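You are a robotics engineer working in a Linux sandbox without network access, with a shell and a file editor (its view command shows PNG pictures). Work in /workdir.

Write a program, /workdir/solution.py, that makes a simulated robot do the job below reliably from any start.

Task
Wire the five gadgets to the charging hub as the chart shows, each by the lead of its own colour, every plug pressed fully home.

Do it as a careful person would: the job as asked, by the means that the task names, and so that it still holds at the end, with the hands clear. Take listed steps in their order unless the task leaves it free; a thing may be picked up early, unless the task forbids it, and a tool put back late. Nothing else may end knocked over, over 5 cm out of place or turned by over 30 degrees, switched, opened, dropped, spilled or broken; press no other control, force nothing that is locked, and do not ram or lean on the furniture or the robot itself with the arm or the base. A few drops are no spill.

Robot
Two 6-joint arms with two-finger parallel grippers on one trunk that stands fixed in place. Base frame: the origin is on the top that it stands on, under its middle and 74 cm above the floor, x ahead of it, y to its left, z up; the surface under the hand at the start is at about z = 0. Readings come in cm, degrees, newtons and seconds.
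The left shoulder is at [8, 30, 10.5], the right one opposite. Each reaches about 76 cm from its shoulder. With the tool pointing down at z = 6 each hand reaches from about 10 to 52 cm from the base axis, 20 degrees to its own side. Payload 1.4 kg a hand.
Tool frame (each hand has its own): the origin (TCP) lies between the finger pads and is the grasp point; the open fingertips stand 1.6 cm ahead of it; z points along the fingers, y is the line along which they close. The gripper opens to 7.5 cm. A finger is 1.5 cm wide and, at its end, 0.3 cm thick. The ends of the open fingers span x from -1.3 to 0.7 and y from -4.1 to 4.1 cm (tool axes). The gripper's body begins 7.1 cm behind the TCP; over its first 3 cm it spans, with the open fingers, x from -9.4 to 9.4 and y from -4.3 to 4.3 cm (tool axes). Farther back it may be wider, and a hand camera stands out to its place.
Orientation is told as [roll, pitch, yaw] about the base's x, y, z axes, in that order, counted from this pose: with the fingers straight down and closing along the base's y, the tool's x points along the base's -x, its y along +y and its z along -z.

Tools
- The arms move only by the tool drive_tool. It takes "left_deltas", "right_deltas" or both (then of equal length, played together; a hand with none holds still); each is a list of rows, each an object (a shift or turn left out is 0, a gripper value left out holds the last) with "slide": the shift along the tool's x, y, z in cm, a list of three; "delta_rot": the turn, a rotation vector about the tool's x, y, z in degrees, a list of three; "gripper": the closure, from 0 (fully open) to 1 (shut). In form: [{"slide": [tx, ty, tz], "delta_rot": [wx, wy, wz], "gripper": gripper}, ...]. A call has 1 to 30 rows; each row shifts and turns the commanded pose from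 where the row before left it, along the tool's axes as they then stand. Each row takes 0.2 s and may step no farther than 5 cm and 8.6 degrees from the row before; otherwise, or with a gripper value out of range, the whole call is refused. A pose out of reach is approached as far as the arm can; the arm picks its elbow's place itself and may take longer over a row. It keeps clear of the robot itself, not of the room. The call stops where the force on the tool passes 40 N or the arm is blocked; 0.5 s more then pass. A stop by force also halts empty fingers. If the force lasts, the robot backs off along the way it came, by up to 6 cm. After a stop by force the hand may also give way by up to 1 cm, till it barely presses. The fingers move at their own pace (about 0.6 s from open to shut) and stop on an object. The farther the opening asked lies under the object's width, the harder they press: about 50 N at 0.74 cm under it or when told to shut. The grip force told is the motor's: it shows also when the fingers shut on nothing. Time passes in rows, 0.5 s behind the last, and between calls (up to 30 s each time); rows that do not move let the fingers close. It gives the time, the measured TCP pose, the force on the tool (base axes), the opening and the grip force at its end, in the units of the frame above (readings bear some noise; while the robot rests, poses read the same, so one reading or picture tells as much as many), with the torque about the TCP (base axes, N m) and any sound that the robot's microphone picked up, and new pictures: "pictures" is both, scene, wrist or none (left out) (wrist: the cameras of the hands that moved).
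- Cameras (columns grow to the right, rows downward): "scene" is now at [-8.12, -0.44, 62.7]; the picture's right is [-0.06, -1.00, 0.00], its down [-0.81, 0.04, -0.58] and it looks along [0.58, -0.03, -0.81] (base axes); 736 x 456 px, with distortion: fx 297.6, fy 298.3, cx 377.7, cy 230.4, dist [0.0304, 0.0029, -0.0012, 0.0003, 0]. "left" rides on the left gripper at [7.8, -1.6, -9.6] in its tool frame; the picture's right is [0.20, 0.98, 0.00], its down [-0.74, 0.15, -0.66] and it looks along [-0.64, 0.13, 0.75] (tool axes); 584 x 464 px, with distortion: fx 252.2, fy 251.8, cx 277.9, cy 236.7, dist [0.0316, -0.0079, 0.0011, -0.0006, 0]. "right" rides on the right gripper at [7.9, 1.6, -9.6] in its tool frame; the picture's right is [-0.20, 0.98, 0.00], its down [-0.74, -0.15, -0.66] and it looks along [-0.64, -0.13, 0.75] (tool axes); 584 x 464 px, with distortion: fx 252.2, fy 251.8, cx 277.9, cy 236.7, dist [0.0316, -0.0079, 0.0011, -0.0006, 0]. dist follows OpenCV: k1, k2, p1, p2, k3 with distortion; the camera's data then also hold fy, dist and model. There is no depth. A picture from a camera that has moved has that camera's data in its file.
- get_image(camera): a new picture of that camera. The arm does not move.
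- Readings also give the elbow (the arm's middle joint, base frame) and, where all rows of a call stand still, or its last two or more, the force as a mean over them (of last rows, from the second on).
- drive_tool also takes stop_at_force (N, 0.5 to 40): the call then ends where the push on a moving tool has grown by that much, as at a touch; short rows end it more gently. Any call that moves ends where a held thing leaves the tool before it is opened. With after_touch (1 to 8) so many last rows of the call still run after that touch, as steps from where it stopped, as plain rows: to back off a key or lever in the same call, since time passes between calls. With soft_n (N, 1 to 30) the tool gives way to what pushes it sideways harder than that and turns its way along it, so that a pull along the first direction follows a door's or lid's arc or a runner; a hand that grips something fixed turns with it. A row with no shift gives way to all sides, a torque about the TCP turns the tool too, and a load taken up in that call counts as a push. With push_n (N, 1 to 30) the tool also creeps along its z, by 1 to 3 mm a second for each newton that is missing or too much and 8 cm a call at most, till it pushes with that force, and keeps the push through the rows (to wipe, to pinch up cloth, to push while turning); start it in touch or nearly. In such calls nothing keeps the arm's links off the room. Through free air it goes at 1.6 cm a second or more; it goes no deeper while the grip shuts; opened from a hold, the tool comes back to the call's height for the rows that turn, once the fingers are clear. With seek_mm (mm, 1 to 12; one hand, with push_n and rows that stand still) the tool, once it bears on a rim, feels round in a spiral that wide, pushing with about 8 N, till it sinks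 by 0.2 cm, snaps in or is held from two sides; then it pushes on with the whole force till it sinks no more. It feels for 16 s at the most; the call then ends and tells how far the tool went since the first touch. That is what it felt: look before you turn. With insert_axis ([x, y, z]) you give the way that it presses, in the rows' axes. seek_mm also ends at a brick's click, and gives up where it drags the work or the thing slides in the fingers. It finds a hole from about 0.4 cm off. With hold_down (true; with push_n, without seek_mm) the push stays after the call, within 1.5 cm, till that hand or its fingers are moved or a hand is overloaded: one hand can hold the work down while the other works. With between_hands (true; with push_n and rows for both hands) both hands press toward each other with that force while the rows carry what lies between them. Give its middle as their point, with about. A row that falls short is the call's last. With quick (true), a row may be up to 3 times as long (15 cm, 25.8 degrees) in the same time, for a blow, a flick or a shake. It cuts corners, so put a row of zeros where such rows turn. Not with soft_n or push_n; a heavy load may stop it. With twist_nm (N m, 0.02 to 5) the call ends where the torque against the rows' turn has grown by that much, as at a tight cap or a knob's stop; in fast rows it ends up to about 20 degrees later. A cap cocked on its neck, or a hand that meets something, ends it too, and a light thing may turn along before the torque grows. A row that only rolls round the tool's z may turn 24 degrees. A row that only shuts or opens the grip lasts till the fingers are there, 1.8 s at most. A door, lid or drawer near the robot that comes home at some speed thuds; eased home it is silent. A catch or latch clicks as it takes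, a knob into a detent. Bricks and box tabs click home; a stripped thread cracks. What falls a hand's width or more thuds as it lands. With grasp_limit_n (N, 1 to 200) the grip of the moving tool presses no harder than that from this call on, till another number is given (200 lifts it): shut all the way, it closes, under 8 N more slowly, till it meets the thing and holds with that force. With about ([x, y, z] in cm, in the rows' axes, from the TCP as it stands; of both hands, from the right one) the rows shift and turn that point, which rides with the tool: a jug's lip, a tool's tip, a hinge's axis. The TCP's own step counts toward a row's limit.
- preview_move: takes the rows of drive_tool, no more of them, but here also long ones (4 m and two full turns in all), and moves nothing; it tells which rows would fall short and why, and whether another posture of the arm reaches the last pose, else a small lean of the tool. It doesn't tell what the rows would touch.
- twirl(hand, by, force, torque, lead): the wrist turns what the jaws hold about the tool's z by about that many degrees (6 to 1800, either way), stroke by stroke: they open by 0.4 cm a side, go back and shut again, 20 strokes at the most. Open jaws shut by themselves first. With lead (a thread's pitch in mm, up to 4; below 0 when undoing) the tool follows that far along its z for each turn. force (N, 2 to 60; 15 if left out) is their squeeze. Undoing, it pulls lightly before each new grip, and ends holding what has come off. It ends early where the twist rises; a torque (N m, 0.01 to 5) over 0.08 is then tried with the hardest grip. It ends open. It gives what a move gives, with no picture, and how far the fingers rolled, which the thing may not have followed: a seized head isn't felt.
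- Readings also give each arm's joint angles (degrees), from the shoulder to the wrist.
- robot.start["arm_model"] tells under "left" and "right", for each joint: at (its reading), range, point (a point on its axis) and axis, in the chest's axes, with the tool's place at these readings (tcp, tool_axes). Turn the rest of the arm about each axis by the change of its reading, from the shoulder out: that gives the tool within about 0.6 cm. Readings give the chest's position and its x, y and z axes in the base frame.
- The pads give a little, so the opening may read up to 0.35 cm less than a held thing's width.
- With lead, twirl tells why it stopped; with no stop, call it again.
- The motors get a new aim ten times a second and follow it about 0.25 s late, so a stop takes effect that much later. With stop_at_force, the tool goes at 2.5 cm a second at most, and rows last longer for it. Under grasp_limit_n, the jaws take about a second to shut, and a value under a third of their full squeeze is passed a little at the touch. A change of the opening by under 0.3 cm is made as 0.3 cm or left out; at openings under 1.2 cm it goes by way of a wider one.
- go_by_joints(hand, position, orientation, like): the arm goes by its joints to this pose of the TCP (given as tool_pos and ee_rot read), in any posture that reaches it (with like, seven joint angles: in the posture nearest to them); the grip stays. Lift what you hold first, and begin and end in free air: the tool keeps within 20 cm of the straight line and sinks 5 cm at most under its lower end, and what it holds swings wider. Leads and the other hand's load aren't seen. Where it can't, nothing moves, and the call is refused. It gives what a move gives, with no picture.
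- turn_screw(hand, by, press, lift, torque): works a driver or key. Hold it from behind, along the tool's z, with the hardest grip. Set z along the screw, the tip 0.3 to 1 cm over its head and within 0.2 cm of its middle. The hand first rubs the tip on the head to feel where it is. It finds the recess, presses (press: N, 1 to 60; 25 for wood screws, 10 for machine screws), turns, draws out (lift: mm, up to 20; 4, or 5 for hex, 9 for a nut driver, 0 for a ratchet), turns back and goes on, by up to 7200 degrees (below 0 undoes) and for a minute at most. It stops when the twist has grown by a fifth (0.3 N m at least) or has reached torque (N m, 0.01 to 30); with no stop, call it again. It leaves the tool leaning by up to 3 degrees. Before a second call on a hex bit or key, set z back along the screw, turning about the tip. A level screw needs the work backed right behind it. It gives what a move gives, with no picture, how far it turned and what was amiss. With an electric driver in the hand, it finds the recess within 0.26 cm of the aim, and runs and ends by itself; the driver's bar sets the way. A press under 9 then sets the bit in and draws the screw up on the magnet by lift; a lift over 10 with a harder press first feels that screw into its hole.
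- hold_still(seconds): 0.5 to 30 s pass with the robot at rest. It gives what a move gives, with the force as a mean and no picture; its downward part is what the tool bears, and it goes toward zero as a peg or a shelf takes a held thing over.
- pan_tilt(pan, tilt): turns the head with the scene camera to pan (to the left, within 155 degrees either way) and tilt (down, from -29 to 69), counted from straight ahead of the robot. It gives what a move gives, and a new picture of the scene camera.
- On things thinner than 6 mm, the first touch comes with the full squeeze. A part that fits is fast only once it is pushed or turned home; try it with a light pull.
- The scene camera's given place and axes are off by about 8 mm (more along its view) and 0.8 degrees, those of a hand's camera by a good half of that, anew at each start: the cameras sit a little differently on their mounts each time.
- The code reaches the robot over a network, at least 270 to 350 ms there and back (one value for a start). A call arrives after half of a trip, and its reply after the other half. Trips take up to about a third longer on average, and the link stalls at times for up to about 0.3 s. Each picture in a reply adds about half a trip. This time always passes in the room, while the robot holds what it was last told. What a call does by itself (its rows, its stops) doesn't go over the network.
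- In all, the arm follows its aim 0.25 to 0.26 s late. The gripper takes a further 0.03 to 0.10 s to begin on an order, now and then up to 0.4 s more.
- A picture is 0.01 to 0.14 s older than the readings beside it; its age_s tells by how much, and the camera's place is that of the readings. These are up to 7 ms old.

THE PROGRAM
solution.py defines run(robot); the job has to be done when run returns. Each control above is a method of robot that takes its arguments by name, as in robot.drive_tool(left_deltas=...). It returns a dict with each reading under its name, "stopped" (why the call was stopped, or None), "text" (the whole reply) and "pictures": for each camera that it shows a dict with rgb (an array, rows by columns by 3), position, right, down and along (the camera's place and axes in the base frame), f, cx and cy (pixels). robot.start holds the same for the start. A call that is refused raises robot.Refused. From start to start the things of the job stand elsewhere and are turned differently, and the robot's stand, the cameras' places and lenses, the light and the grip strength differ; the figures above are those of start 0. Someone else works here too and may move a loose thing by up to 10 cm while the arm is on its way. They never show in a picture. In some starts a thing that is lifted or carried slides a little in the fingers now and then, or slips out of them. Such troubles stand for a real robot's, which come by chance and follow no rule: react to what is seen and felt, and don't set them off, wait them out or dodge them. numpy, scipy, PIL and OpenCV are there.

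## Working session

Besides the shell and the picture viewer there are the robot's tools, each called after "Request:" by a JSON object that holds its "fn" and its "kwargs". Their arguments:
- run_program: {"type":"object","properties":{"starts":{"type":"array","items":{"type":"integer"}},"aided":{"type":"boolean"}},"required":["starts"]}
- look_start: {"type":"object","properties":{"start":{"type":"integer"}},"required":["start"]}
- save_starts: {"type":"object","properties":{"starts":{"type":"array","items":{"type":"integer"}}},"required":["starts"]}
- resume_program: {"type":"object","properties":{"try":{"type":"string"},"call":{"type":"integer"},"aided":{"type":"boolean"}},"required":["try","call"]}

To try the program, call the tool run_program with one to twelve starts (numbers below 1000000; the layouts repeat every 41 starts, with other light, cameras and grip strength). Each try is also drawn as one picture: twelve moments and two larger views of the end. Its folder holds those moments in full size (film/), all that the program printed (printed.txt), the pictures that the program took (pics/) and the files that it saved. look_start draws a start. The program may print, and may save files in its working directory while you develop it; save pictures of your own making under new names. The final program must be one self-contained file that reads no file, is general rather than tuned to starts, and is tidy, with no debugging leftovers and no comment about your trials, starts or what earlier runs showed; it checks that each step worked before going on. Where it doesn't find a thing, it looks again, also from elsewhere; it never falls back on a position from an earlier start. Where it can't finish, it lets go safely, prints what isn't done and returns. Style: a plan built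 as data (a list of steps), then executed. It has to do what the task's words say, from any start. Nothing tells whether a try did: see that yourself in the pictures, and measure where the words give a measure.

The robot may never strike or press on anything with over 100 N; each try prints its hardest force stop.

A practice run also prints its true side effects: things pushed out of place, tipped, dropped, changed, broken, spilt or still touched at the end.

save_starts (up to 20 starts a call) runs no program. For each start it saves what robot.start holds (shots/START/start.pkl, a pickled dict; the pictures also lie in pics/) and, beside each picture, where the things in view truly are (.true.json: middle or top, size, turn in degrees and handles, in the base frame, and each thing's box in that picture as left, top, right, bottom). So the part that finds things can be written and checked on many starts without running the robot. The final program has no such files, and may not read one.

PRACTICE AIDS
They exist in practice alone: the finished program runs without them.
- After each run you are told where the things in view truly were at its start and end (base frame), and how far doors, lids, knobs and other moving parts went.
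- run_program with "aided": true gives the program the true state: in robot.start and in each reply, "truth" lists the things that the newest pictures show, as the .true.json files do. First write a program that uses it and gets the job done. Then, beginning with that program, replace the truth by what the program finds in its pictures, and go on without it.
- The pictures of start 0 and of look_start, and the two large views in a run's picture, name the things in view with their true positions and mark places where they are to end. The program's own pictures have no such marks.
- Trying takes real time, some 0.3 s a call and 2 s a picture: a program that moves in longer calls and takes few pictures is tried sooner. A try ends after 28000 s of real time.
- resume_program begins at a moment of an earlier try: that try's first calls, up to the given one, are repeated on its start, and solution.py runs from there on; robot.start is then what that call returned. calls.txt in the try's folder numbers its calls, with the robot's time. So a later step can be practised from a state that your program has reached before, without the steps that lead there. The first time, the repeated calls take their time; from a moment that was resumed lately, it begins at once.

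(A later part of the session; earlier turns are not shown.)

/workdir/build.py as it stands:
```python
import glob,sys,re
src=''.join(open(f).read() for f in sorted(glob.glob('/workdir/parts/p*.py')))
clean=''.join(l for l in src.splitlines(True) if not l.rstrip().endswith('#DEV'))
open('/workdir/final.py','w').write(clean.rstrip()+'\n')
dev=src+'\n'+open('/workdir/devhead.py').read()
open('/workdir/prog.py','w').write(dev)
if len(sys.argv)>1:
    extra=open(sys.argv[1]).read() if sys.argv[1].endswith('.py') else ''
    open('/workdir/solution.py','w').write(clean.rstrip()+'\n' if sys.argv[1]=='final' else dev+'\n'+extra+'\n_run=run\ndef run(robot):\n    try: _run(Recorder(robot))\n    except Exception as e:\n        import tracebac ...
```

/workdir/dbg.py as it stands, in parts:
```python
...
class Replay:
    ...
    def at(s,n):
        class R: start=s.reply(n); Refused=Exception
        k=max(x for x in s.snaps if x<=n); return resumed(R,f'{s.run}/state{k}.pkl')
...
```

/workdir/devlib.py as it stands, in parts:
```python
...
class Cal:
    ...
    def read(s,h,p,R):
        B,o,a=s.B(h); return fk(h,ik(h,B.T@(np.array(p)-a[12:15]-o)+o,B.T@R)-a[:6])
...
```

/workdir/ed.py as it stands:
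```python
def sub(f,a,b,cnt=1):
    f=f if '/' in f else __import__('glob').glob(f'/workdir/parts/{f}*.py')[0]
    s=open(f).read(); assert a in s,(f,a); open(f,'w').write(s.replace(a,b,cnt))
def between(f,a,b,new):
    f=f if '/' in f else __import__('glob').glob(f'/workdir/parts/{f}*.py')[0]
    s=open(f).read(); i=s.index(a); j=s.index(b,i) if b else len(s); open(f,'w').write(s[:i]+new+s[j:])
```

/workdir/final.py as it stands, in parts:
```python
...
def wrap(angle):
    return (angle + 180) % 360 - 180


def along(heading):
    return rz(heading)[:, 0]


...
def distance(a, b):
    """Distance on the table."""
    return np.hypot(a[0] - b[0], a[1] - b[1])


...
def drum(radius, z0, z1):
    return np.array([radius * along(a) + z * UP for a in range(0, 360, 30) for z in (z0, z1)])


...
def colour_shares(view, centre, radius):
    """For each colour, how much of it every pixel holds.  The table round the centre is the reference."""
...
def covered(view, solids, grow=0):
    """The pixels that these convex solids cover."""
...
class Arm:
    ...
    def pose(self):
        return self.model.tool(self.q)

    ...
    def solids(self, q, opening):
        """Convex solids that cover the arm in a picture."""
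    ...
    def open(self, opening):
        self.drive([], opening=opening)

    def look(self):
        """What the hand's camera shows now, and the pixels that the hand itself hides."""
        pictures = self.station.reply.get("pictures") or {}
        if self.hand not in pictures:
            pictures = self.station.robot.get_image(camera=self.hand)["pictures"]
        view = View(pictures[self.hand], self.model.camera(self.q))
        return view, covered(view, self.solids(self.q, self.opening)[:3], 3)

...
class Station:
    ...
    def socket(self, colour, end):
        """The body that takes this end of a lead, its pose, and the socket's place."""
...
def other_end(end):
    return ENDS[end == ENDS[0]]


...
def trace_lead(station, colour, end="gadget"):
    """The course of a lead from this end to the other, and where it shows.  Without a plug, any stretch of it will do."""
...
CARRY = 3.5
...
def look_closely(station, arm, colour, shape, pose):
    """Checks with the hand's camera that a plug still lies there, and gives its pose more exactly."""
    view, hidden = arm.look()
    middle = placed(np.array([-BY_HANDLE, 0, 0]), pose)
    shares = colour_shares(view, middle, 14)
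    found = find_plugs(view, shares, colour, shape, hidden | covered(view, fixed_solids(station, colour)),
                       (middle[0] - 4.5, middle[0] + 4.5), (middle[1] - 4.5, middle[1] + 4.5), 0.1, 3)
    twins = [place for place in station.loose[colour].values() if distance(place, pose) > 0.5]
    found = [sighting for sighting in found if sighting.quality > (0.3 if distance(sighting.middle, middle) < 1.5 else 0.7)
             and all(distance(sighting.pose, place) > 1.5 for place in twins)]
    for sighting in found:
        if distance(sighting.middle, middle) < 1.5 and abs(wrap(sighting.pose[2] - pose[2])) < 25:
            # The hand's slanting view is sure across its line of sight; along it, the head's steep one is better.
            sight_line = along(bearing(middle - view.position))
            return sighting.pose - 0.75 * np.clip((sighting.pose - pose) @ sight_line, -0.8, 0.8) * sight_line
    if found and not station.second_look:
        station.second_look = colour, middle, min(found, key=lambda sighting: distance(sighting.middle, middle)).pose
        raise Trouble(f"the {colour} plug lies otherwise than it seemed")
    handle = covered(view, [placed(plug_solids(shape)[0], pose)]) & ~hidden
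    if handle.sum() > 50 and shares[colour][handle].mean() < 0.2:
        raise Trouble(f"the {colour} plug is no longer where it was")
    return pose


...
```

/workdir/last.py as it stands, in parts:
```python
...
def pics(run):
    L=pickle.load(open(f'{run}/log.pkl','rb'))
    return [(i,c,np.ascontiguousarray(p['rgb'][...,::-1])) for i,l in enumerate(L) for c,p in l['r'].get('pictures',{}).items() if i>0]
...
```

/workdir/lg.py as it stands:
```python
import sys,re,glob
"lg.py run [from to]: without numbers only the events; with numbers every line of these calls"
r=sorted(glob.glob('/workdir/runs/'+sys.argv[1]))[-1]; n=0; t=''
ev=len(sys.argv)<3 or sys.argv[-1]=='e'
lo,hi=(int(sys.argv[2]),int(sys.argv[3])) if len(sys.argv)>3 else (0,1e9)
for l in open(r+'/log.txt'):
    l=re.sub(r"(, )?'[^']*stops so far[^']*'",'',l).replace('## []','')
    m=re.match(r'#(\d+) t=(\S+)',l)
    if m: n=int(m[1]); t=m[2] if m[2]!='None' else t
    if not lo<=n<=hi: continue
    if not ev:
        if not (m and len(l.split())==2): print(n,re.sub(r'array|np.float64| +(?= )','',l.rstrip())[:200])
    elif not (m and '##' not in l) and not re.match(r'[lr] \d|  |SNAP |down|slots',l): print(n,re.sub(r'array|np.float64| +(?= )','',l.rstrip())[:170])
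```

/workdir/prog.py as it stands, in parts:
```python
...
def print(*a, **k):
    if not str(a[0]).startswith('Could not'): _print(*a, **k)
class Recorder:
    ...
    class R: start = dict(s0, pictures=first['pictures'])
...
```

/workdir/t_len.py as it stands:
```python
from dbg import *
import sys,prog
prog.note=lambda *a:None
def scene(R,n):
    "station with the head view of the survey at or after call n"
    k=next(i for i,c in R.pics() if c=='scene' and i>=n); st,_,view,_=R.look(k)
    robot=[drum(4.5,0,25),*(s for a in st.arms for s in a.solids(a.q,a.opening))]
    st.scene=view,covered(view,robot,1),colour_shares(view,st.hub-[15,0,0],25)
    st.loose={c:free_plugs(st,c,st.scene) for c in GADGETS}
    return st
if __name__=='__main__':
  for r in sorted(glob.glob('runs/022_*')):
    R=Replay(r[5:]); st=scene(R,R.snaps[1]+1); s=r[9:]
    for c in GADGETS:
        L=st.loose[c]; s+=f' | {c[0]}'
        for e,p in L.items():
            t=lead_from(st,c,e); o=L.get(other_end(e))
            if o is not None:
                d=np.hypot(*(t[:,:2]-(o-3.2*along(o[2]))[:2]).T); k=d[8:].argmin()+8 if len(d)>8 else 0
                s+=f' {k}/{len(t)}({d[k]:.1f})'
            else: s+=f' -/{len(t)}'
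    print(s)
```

View /workdir/v/a.png

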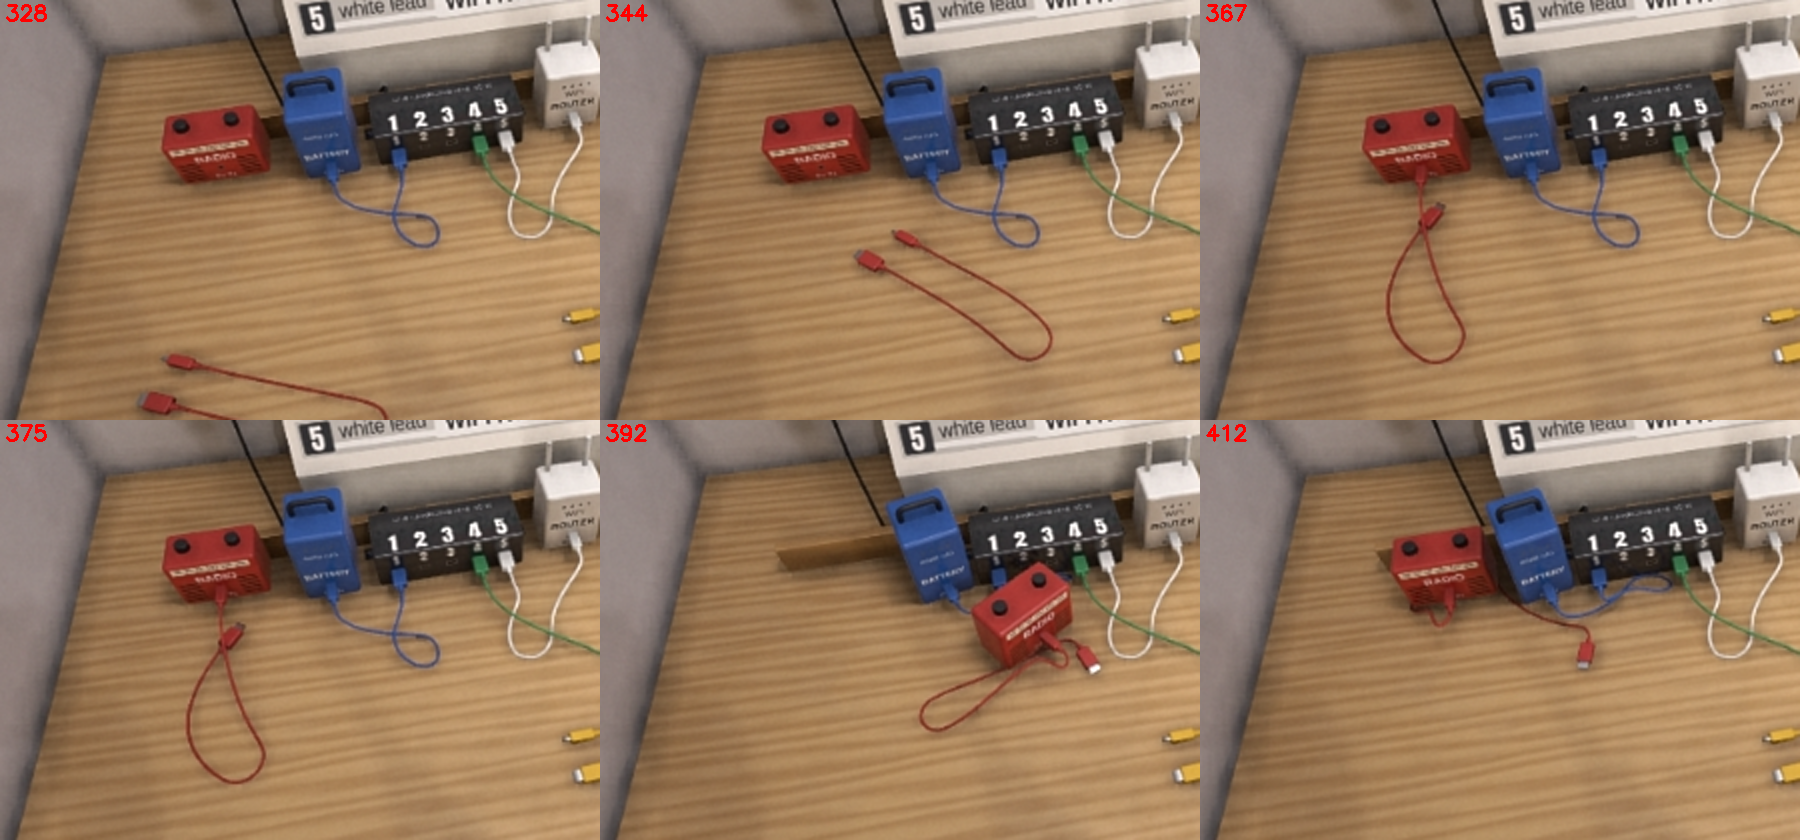

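```bash
cd /workdir && python3 lg.py 030_start221 328 328 | grep "plugs red"; for r in runs/02[568]_* runs/030_*; do python3 lg.py ${r#runs/} 0 900 | grep -B1 "raise.*otherwise" | grep "close look" | sed "s/^/${r#runs/} /" | cut -c1-230; done; grep -n "^def find_plugs" -B3 -A 75 parts/p3_things.py | head -130
```

```text
328  plugs red [([21.2, 29.2, 64.1], 1.0, 1.31), ([17.3, 30.8, 64.1], 1.0, 0.83)]
026_start173 252 close look [40.17 21.61 10.57] [([0.8, -1.14, -33.09], 1.0, 2.31)]
026_start178 291 close look [ 34.05 37.38 143.68] [([1.66, 0.89, -92.59], 1.0, 2.54)]
026_start178 542 close look [ 18.16 -45.27 -132.97] [([4.62, 7.09, 186.59], 1.0, 1.33), ([2.69, 2.38, 180.16], 0.32, 0.73)]
028_start180 613 close look [ 30.89 -16.39 -89.75] [([0.15, -1.63, 0.58], 0.64, 1.77), ([0.6, 0.35, 74.53], 0.44, 2.4), ([-0.46, 7.43, 172.47], 0.13, 0.65)]
028_start181 181 close look [36.3 -6.68 62.45] [([-1.48, -2.36, -179.87], 0.71, 1.84)]
028_start181 747 close look [ 17.83 -52.91 4.56] [([-2.45, -0.1, 175.24], 0.56, 1.78)]
028_start196 183 close look [ 26.26 -17.13 136.18] [([8.4, -0.59, -104.09], 1.0, 2.88), ([2.09, -1.93, -177.07], 0.58, 0.98)]
030_start197 458 close look [ 16.64 10.54 147.3 ] [([2.26, -1.42, -187.88], 0.36, 1.02), ([-6.51, 0.63, 3.37], -0.13, 0.74)]
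030_start200 366 close look [ 27.85 -23.31 96.47] [([1.33, -1.99, -84.76], 1.0, 2.68)]
030_start221 369 close look [ 39.78 23.05 -37.67] [([-2.6, 1.0, 203.65], 1.0, 1.95)]
030_start222 267 close look [ 38.05 22.73 -69.75] [([0.31, 2.03, 87.5], 1.0, 2.56)]
030_start222 289 close look [ 37.62 22.66 -84.17] [([0.87, 2.13, 103.14], 1.0, 2.34)]
286-    return sighting
287-
288-
289:def find_plugs(view, shares, colour, shape, hidden, x_range, y_range, cell, count):
290-    """The likeliest plugs of one colour that lie on the table, best first."""
291-    xs, ys = np.arange(*x_range, cell), np.arange(*y_range, cell)
292-    above = view.sample(plane_grid(0.6 * UP, along(0), along(90), xs, ys),
293-                        shares["bright white" if colour == "white" else colour] * ~hidden)
294-    kernel = plug_kernel(cell).astype(np.float32)
295-    centre = (len(kernel) - 1) / 2
296-    headings = np.arange(0, 180, 15)
297-    scores = np.array([cv2.filter2D(above, -1, cv2.warpAffine(
298-        kernel, cv2.getRotationMatrix2D((centre, centre), -float(h), 1), kernel.shape)) for h in headings])
299-    best = scores.max(0)
300-    found = []
301-    for _ in range(count):
302-        row, column = np.unravel_index(best.argmax(), best.shape)
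303-        strength = best[row, column]
304-        if strength < 0.2:
305-            break
306-        cv2.circle(best, (int(column), int(row)), int(1.5 / cell), 0, -1)
307-        sighting = fit_plug(view, shares, colour, shape, hidden, np.array([xs[column], ys[row], 0.5]),
308-                            headings[scores[:, row, column].argmax()])
309-        sighting.quality *= min(strength / 0.4, 1)
310-        if all(distance(sighting.middle, other.middle) > 1.1 for other in found):
311-            found.append(sighting)
312-    return sorted(found, key=lambda sighting: -sighting.quality)
313-
314-
315-def find_wall(view, shares, hub):
316-    """The y at which the table ends on the left, or at which the view does."""
317-    ys = np.arange(hub[1] + 25, hub[1] + 70, 0.5)
318-    grid = plane_grid(np.zeros(3), along(90), along(0), ys, np.arange(15.0, 70))
319-    bare = (view.sample(grid, np.max([shares[name] for name in (*TINTS, "grey", "dark")], 0), outside=1) < 0.3).mean(0)
320-    return ys[bare > 0.2].max() if (bare > 0.2).any() else ys[0]
321-
322-
323-def read_chart(view, shares, hub):
324-    """The port of each colour: the chart has one row a port, each with a bar in the lead's colour."""
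325-    grid = plane_grid(np.array([hub[0] + HUB.depth, hub[1], 0]), along(90), ry(30) @ UP,
326-                      np.arange(45, -45, -0.25), np.arange(55, 3, -0.25))
327-    bars = {colour: cv2.blur(view.sample(grid, np.maximum(evidence(shares, colour), 0)), (90, 15))[:-28]
328-            for colour in TINTS if colour != "white"}
329-    column = np.prod([bar.max(0) + 0.05 for bar in bars.values()], 0).argmax()
330-    order = sorted(bars, key=lambda colour: bars[colour][:, column].argmax())
331-    rows = np.array([bars[colour][:, column].argmax() for colour in order])
332-    gaps = np.diff(rows)
333-    if min(bar[:, column].max() for bar in bars.values()) < 0.15 or gaps.min() < 12:
334-        return None
335-    if gaps.max() > 1.5 * gaps.min():
336-        order.insert(gaps.argmax() + 1, "white")
337-    else:  # the white row is the first or the last: it is where one more number tag stands
338-        grey = cv2.GaussianBlur(view.sample(grid).mean(2).astype(np.float32), (0, 0), 2)
339-
340-        def tag_strip(row):
341-            return cv2.getRectSubPix(grey, (60, 21), (column - 105.0, float(row)))
342-
343-        usual = np.mean([tag_strip(row) for row in rows], 0)
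344-        above, below = (cv2.matchTemplate(tag_strip(row), usual, cv2.TM_CCOEFF_NORMED).item()
345-                        for row in (rows[0] - gaps.mean(), rows[-1] + gaps.mean()))
346-        order.insert(0 if above > below else 4, "white")
347-    return {colour: port for port, colour in enumerate(order, 1)}
348-
349-
350-def body_hull(body, pose):
351-    return placed(block(-body.depth / 2, body.depth / 2, body.width, 0, body.height), pose)
352-
353-
354-def rail_x(hub):
355-    return hub[0] + HUB.depth / 2 + 0.25
356-
357-
358-def rail_solid(hub, spare=0.0):
359-    return block(rail_x(hub), rail_x(hub) + 1, 100, 0, RAIL_HEIGHT + spare) + [0, hub[1], 0]
360-
361-
362-def find_gadget(view, shares, colour, hub):
363-    values = evidence(shares, colour)
364-    values[covered(view, [rail_solid(hub)]) & (values < 0)] = 0
```

```bash
cd /workdir && sed -n 241,287p parts/p3_things.py; cat hv.py; python3 hv.py 4 0.75 030_start197:s456 030_start197:458 030_start200:s364 030_start200:366 030_start221:s367 030_start221:369 030_start222:s265 030_start222:267
```

```text
@dataclass
class Sighting:
    """A plug as one picture shows it."""
    pose: np.ndarray
    quality: float  # about 1 for a clear plug with a lead behind it
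    breadth: float  # the width of its handle

    @property
    def middle(self):
        return self.pose[:2] - 1.35 * along(self.pose[2])[:2]


def lead_behind(view, cord, middle, heading):
    """How plainly a lead runs back from a handle with this middle and heading."""
    steps = np.arange(0.6, 2.9, 0.25)
    lines = np.array([[middle - 1.9 * along(heading) - step * along(heading + bend) + rise * step * UP for step in steps]
                      for bend in range(-30, 31, 6) for rise in (-0.1, 0.2)])
    return np.sort(view.sample(lines, cord), 1)[:, :6].mean(1).max()


def fit_plug(view, shares, colour, shape, hidden, middle, heading):
    """Fits a plug to the handle that shows at this place, trying both ways along this heading."""
    own, cord = (np.where(hidden, np.float32(0), shares[name]) for name in (colour, colour + " cord"))
    inside = plane_grid(middle, along(heading), along(heading + 90), np.linspace(-1, 1, 9), np.linspace(-0.4, 0.4, 5))
    level = max(np.median(view.sample(inside, own)), 0.3)
    coloured = Outline(view, np.where(hidden, -0.3, 2 * np.minimum(own / level, 1) - 1))
    metal = Outline(view, shares["grey"] - 0.4 - (own if colour != "white" else 0))
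    handle, tip, sleeve = plug_solids(shape)
    leads = {way: lead_behind(view, cord, middle, way) for way in (heading, heading + 180)}
    fits = []
    for way in (way for way in leads if leads[way] > max(leads.values()) - 0.45):
        pose, total = fit_outlines([(coloured, handle), (metal, tip)], (*(middle + 1.35 * along(way))[:2], way), (0.3, 0.3, 8))
        size, centre = area(view, placed(handle, pose)), placed(np.array([-1.35, 0, 0.5]), pose)
        lead = lead_behind(view, cord, centre, pose[2])
        fits.append(((total + coloured.total(placed(sleeve, pose))) / size + 0.35 * lead, total / size, lead, pose, centre))
    _, filled, lead, pose, centre = max(fits, key=lambda fit: fit[0])
    section = view.sample(plane_grid(centre, along(pose[2]), along(pose[2] + 90),
                                     np.linspace(-0.8, 0.8, 9), np.arange(-1.6, 1.65, 0.1)), own / level)
    solidity = filled + 0.8 * (level - CORD_LEVELS[colour] - 0.25)
    quality = min(solidity / 0.6, 1) * (0.5 + 0.5 * min(lead / 0.5, 1))
    if colour == "blue":  # a white plug in the shade is bluish
        quality *= ramp(level, 0.4, 0.6)
    sighting = Sighting(np.array([*pose[:2], wrap(pose[2])]), quality, 0.1 * np.median(section.sum(0)) * level ** 0.5)
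    sighting.debug = level, np.median(view.sample(inside, shares["white"])), [round(float(f[0]), 2) for f in fits], filled, lead  #DEV
    return sighting

"hv.py out-cols scale run:call ... : crops of pictures; call may be 'sN' = Nth head picture at/after call N"
from dbg import *
import sys
ims=[];C={}
for a in sys.argv[3:]:
    r,n=a.split(':'); r=r if '_' in r else f'0*_start{r}'; R=C.get(r) or C.setdefault(r,Replay(r))
    if n[0]=='s': n=next((i for i,c in R.pics() if c=='scene' and i>=int(n[1:])),[i for i,c in R.pics() if c=='scene'][-1]); im=cv2.resize(R.img(n)[100:380,130:630],None,fx=1.6,fy=1.6,interpolation=cv2.INTER_CUBIC)
    else: n=next(i for i,c in R.pics() if i>=int(n)); im=R.img(n).copy()
    cv2.putText(im,f"{a.split(':')[0]}:{n}",(5,20),0,.7,(0,0,255),2); ims.append(im)
mont(ims,'v/a.png',int(sys.argv[1]),float(sys.argv[2]))
```

View /workdir/v/a.png

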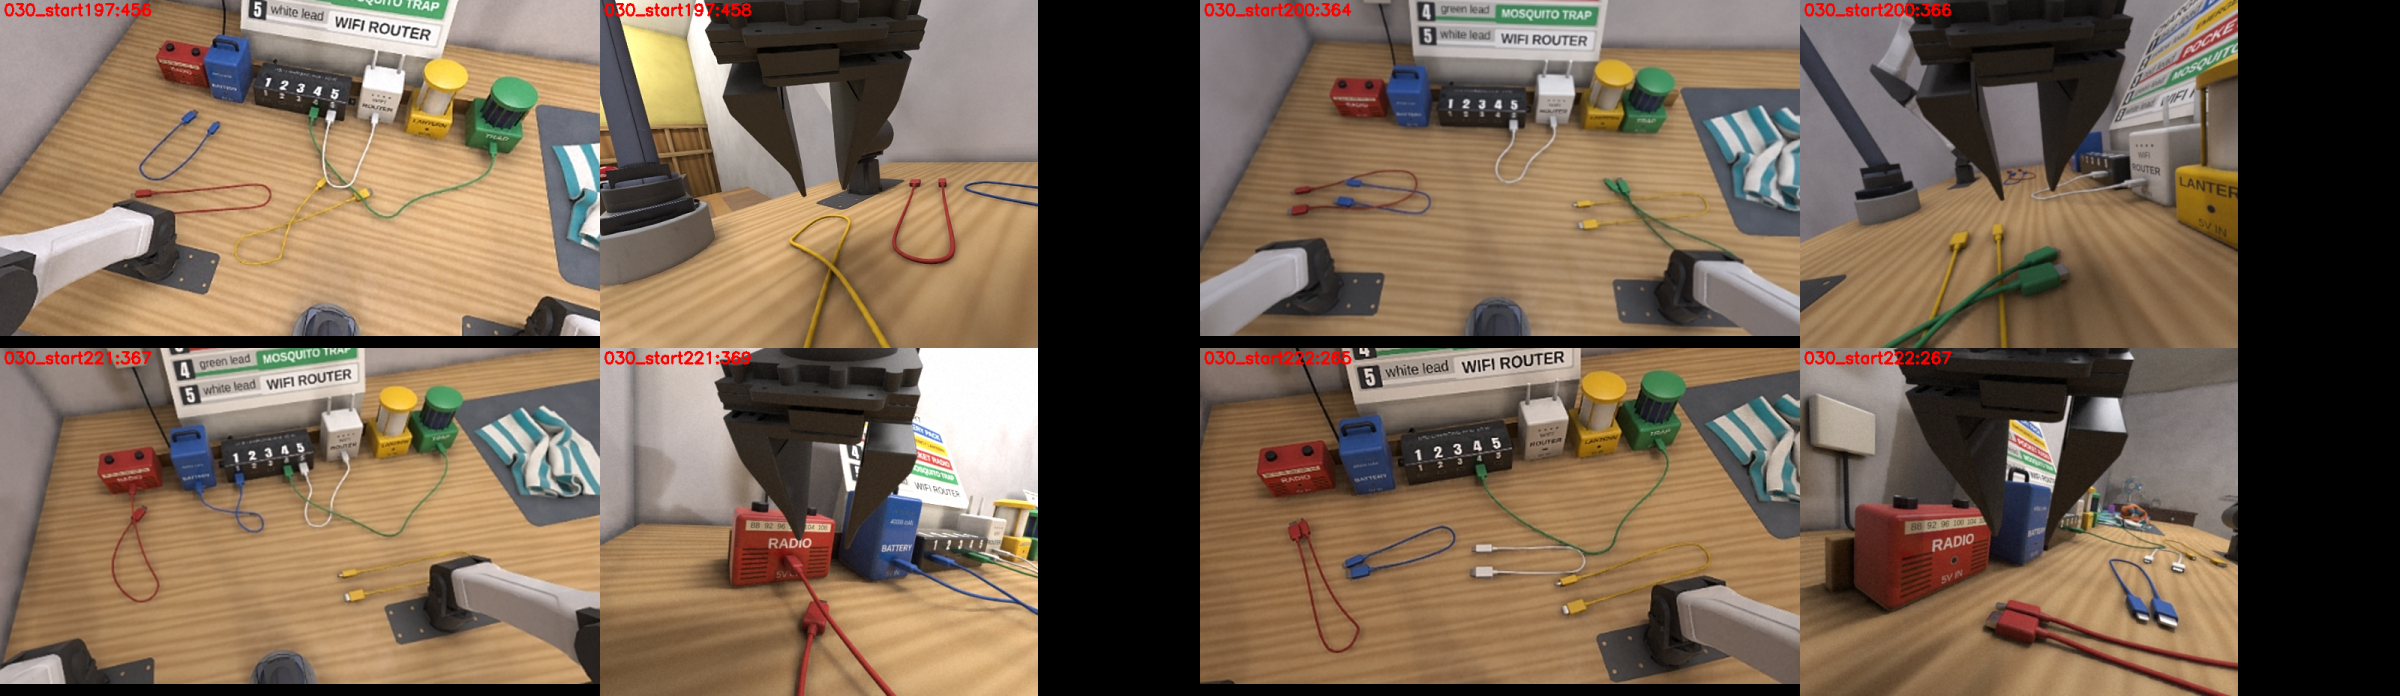

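```bash
cd /workdir && sed -i 's/drum(4.5,0,25)/drum(5,0,12)/' t_len.py && cat > t_under.py <<'E'
from t_len import *
for r in sorted(glob.glob('runs/028_*')+glob.glob('runs/030_*')):
    if '194' in r or not glob.glob(r+'/calls*.pkl'): continue
    L=open(r+'/log.txt').read().splitlines(); R=Replay(r[5:]); n=0
    for i,l in enumerate(L):
        if m:=re.match(r'#(\d+)',l): n=int(m[1])
        if m:=re.match(r'(TAKE|RELAY) (\w+) (\w+) \[(.*?)\]',l):
            c,e=m[2],m[3]; pose=np.array(m[4].split(),float)
            if (c,other_end(e)) not in R.at(n).plugged: continue
            st=R.at(n)
            if distance(pose,st.socket(c,other_end(e))[2])>22: continue
            k=max(i for i,cam in R.pics() if cam=='scene' and i<=n); st,_,view,_=R.look(k)
            robot=[drum(5,0,12),*(s for a in st.arms for s in a.solids(a.q,a.opening))]
            st.scene=view,covered(view,robot,1),colour_shares(view,st.hub-[15,0,0],25); st.loose={c:{e:pose}}
            t=trace_lead(st,c,other_end(e))[0]; t=t[:len(t)//3]
            d=np.hypot(*(t[:,:2]-(pose-1.35*along(pose[2]))[:2]).T)
            if d.min()<3:
                nxt=next((x for x in L[i+1:] if re.match('TROUBLE|STEP|TAKE|CARRY|PUSH|RELAY',x)),'')
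                print(r[5:],n,m[1],c,e,pose,round(d.min(),1),d.argmin(),nxt[:70],flush=True)
E
timeout 560 python3 t_under.py
```

```text
028_start172 399 TAKE blue hub [ 40.37  19.84 -17.58] 1.5 1 STEP plug the red lead into the pocket radio
028_start172 468 TAKE red hub [38.02 34.63 13.89] 1.4 7 STEP plug the yellow lead into the emergency lantern
028_start172 580 TAKE yellow hub [ 36.24 -20.11  15.02] 1.9 11 TROUBLE the yellow plug does not go into the hub
028_start179 196 TAKE blue hub [36.58 18.06  1.56] 1.8 7 STEP plug the green lead into the mosquito trap
030_start221 367 TAKE red hub [ 39.78  23.05 -37.67] 1.5 5 TROUBLE the red plug lies otherwise than it seemed
030_start221 375 RELAY red hub [ 37.17  24.04 165.98] 1.9 5 CARRY red [34.86 -0.61 31.5 ] [47.42 20.35  0.  ] left [ 0.   -0.26 -0
```

```bash
cd /workdir && cat > t_lay.py <<'E'
import glob,re,sys,numpy as np
for pre in sys.argv[1:]:
    G=[];E=[]
    for r in sorted(glob.glob(f'runs/{pre}_*')):
        L=open(r+'/log.txt').read().replace('array','').splitlines(); n=0
        for i,l in enumerate(L):
            if m:=re.match(r'#(\d+)',l): n=int(m[1])
            if m:=re.match(r'LAY (\w+) (\w+) \[.*?\] (\w+) (-?\d+) .*?\(\[(.*?)\]\).*?\(\[(.*?)\]\)',l):
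                P=np.array([eval(m[5]),eval(m[6])])
                for x in L[i+1:]:
                    if x.startswith('TROUBLE'): break
                    if x.startswith('  plugs '+m[1]):
                        S=[s for s in eval(x.split(m[1],1)[1]) if s[1]>.35][:2]
                        gap=np.hypot(*np.subtract(S[0][0],S[1][0])[:2]) if len(S)==2 else 0
                        err=np.hypot(*(np.mean([s[0] for s in S],0)-P.mean(0))[:2]) if S else 99
                        G.append(round(gap,1));E.append(round(err,1))
                        if gap<3 or err>6: print('  ',r[5:],n,m[1],m[4],'gap',round(gap,1),'err',round(err,1))
                        break
    print(pre,len(G),'gap',np.percentile(G,[5,25,50,75,95]),'err',np.percentile(E,[25,50,75,95]))
E
python3 t_lay.py 026 028 030
```

```text
   026_start155 443 green 42 gap 12.5 err 6.9
   026_start166 306 yellow 0 gap 2.6 err 4.9
   026_start173 281 white 0 gap 0 err 5.5
   026_start178 478 yellow 0 gap 0 err 1.1
   026_start178 495 yellow 0 gap 0 err 2.5
   026_start178 548 yellow 0 gap 0 err 6.2
026 37 gap [0.  4.3 5.8 6.7 9.4] err [1.2  1.7  2.8  5.64]
   028_start170 427 yellow 0 gap 13.7 err 12.4
   028_start179 323 yellow 0 gap 3.0 err 1.1
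   028_start180 129 green 0 gap 0 err 5.8
   028_start180 145 green 0 gap 0 err 6.9
   028_start180 174 green 0 gap 0 err 3.9
   028_start180 191 green 0 gap 0 err 5.1
   028_start180 221 green 0 gap 0 err 6.8
   028_start180 236 green 0 gap 0 err 6.8
   028_start180 496 red 42 gap 0 err 99
   028_start181 593 green 0 gap 0 err 22.7
   028_start182 294 yellow 0 gap 1.7 err 2.0
   028_start187 304 yellow 0 gap 9.2 err 7.1
   028_start196 162 yellow 0 gap 8.0 err 6.1
028 53 gap [0.  3.5 5.1 6.8 8.9] err [1.1  2.8  4.7  9.22]
   030_start183 313 white 0 gap 5.5 err 7.8
   030_start183 431 yellow 0 gap 3.7 err 6.1
   030_start186 142 blue 0 gap 2.4 err 0.8
   030_start192 345 yellow 0 gap 5.4 err 10.1
   030_start197 230 blue 20 gap 2.4 err 3.0
   030_start197 464 yellow 42 gap 2.1 err 5.6
   030_start200 248 green 20 gap 0 err 4.7
   030_start222 242 red 0 gap 0 err 5.9
030 52 gap [2.265 4.75  5.75  6.725 8.535] err [1.2  2.4  3.7  5.99]
```

```bash
cd /workdir && cat > e.py <<'E'
from ed import *
sub('p3','np.arange(-1.6, 1.65, 0.1)), own / level)','np.arange(-1.6, 1.65, 0.1)), shares[colour] / level)')
sub('p3','''        return self.pose[:2] - 1.35 * along(self.pose[2])[:2]
''','''        return self.pose[:2] - 1.35 * along(self.pose[2])[:2]

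    def toward(self, heading):
        """The same handle, turned end for end if it points against this heading."""
        if abs(wrap(self.pose[2] - heading)) < 150:
            return self
        return replace(self, pose=np.r_[2 * self.middle - self.pose[:2], wrap(self.pose[2] + 180)])
''')
sub('p8a','''    found = [sighting for sighting in found if sighting.quality > (0.3 if distance(sighting.middle, middle) < 1.5 else 0.7)
             and all(distance(sighting.pose, place) > 1.5 for place in twins)]''','''    found = [sighting.toward(pose[2]) for sighting in found if all(distance(sighting.pose, place) > 1.5 for place in twins)
             and sighting.quality > (0.3 if distance(sighting.middle, middle) < 1.5 else 0.7)]''')
E
python3 e.py && python3 build.py dev && python3 -c "import prog" && rm -f runs/028_*/calls*.pkl
```

```text
(no output)
```

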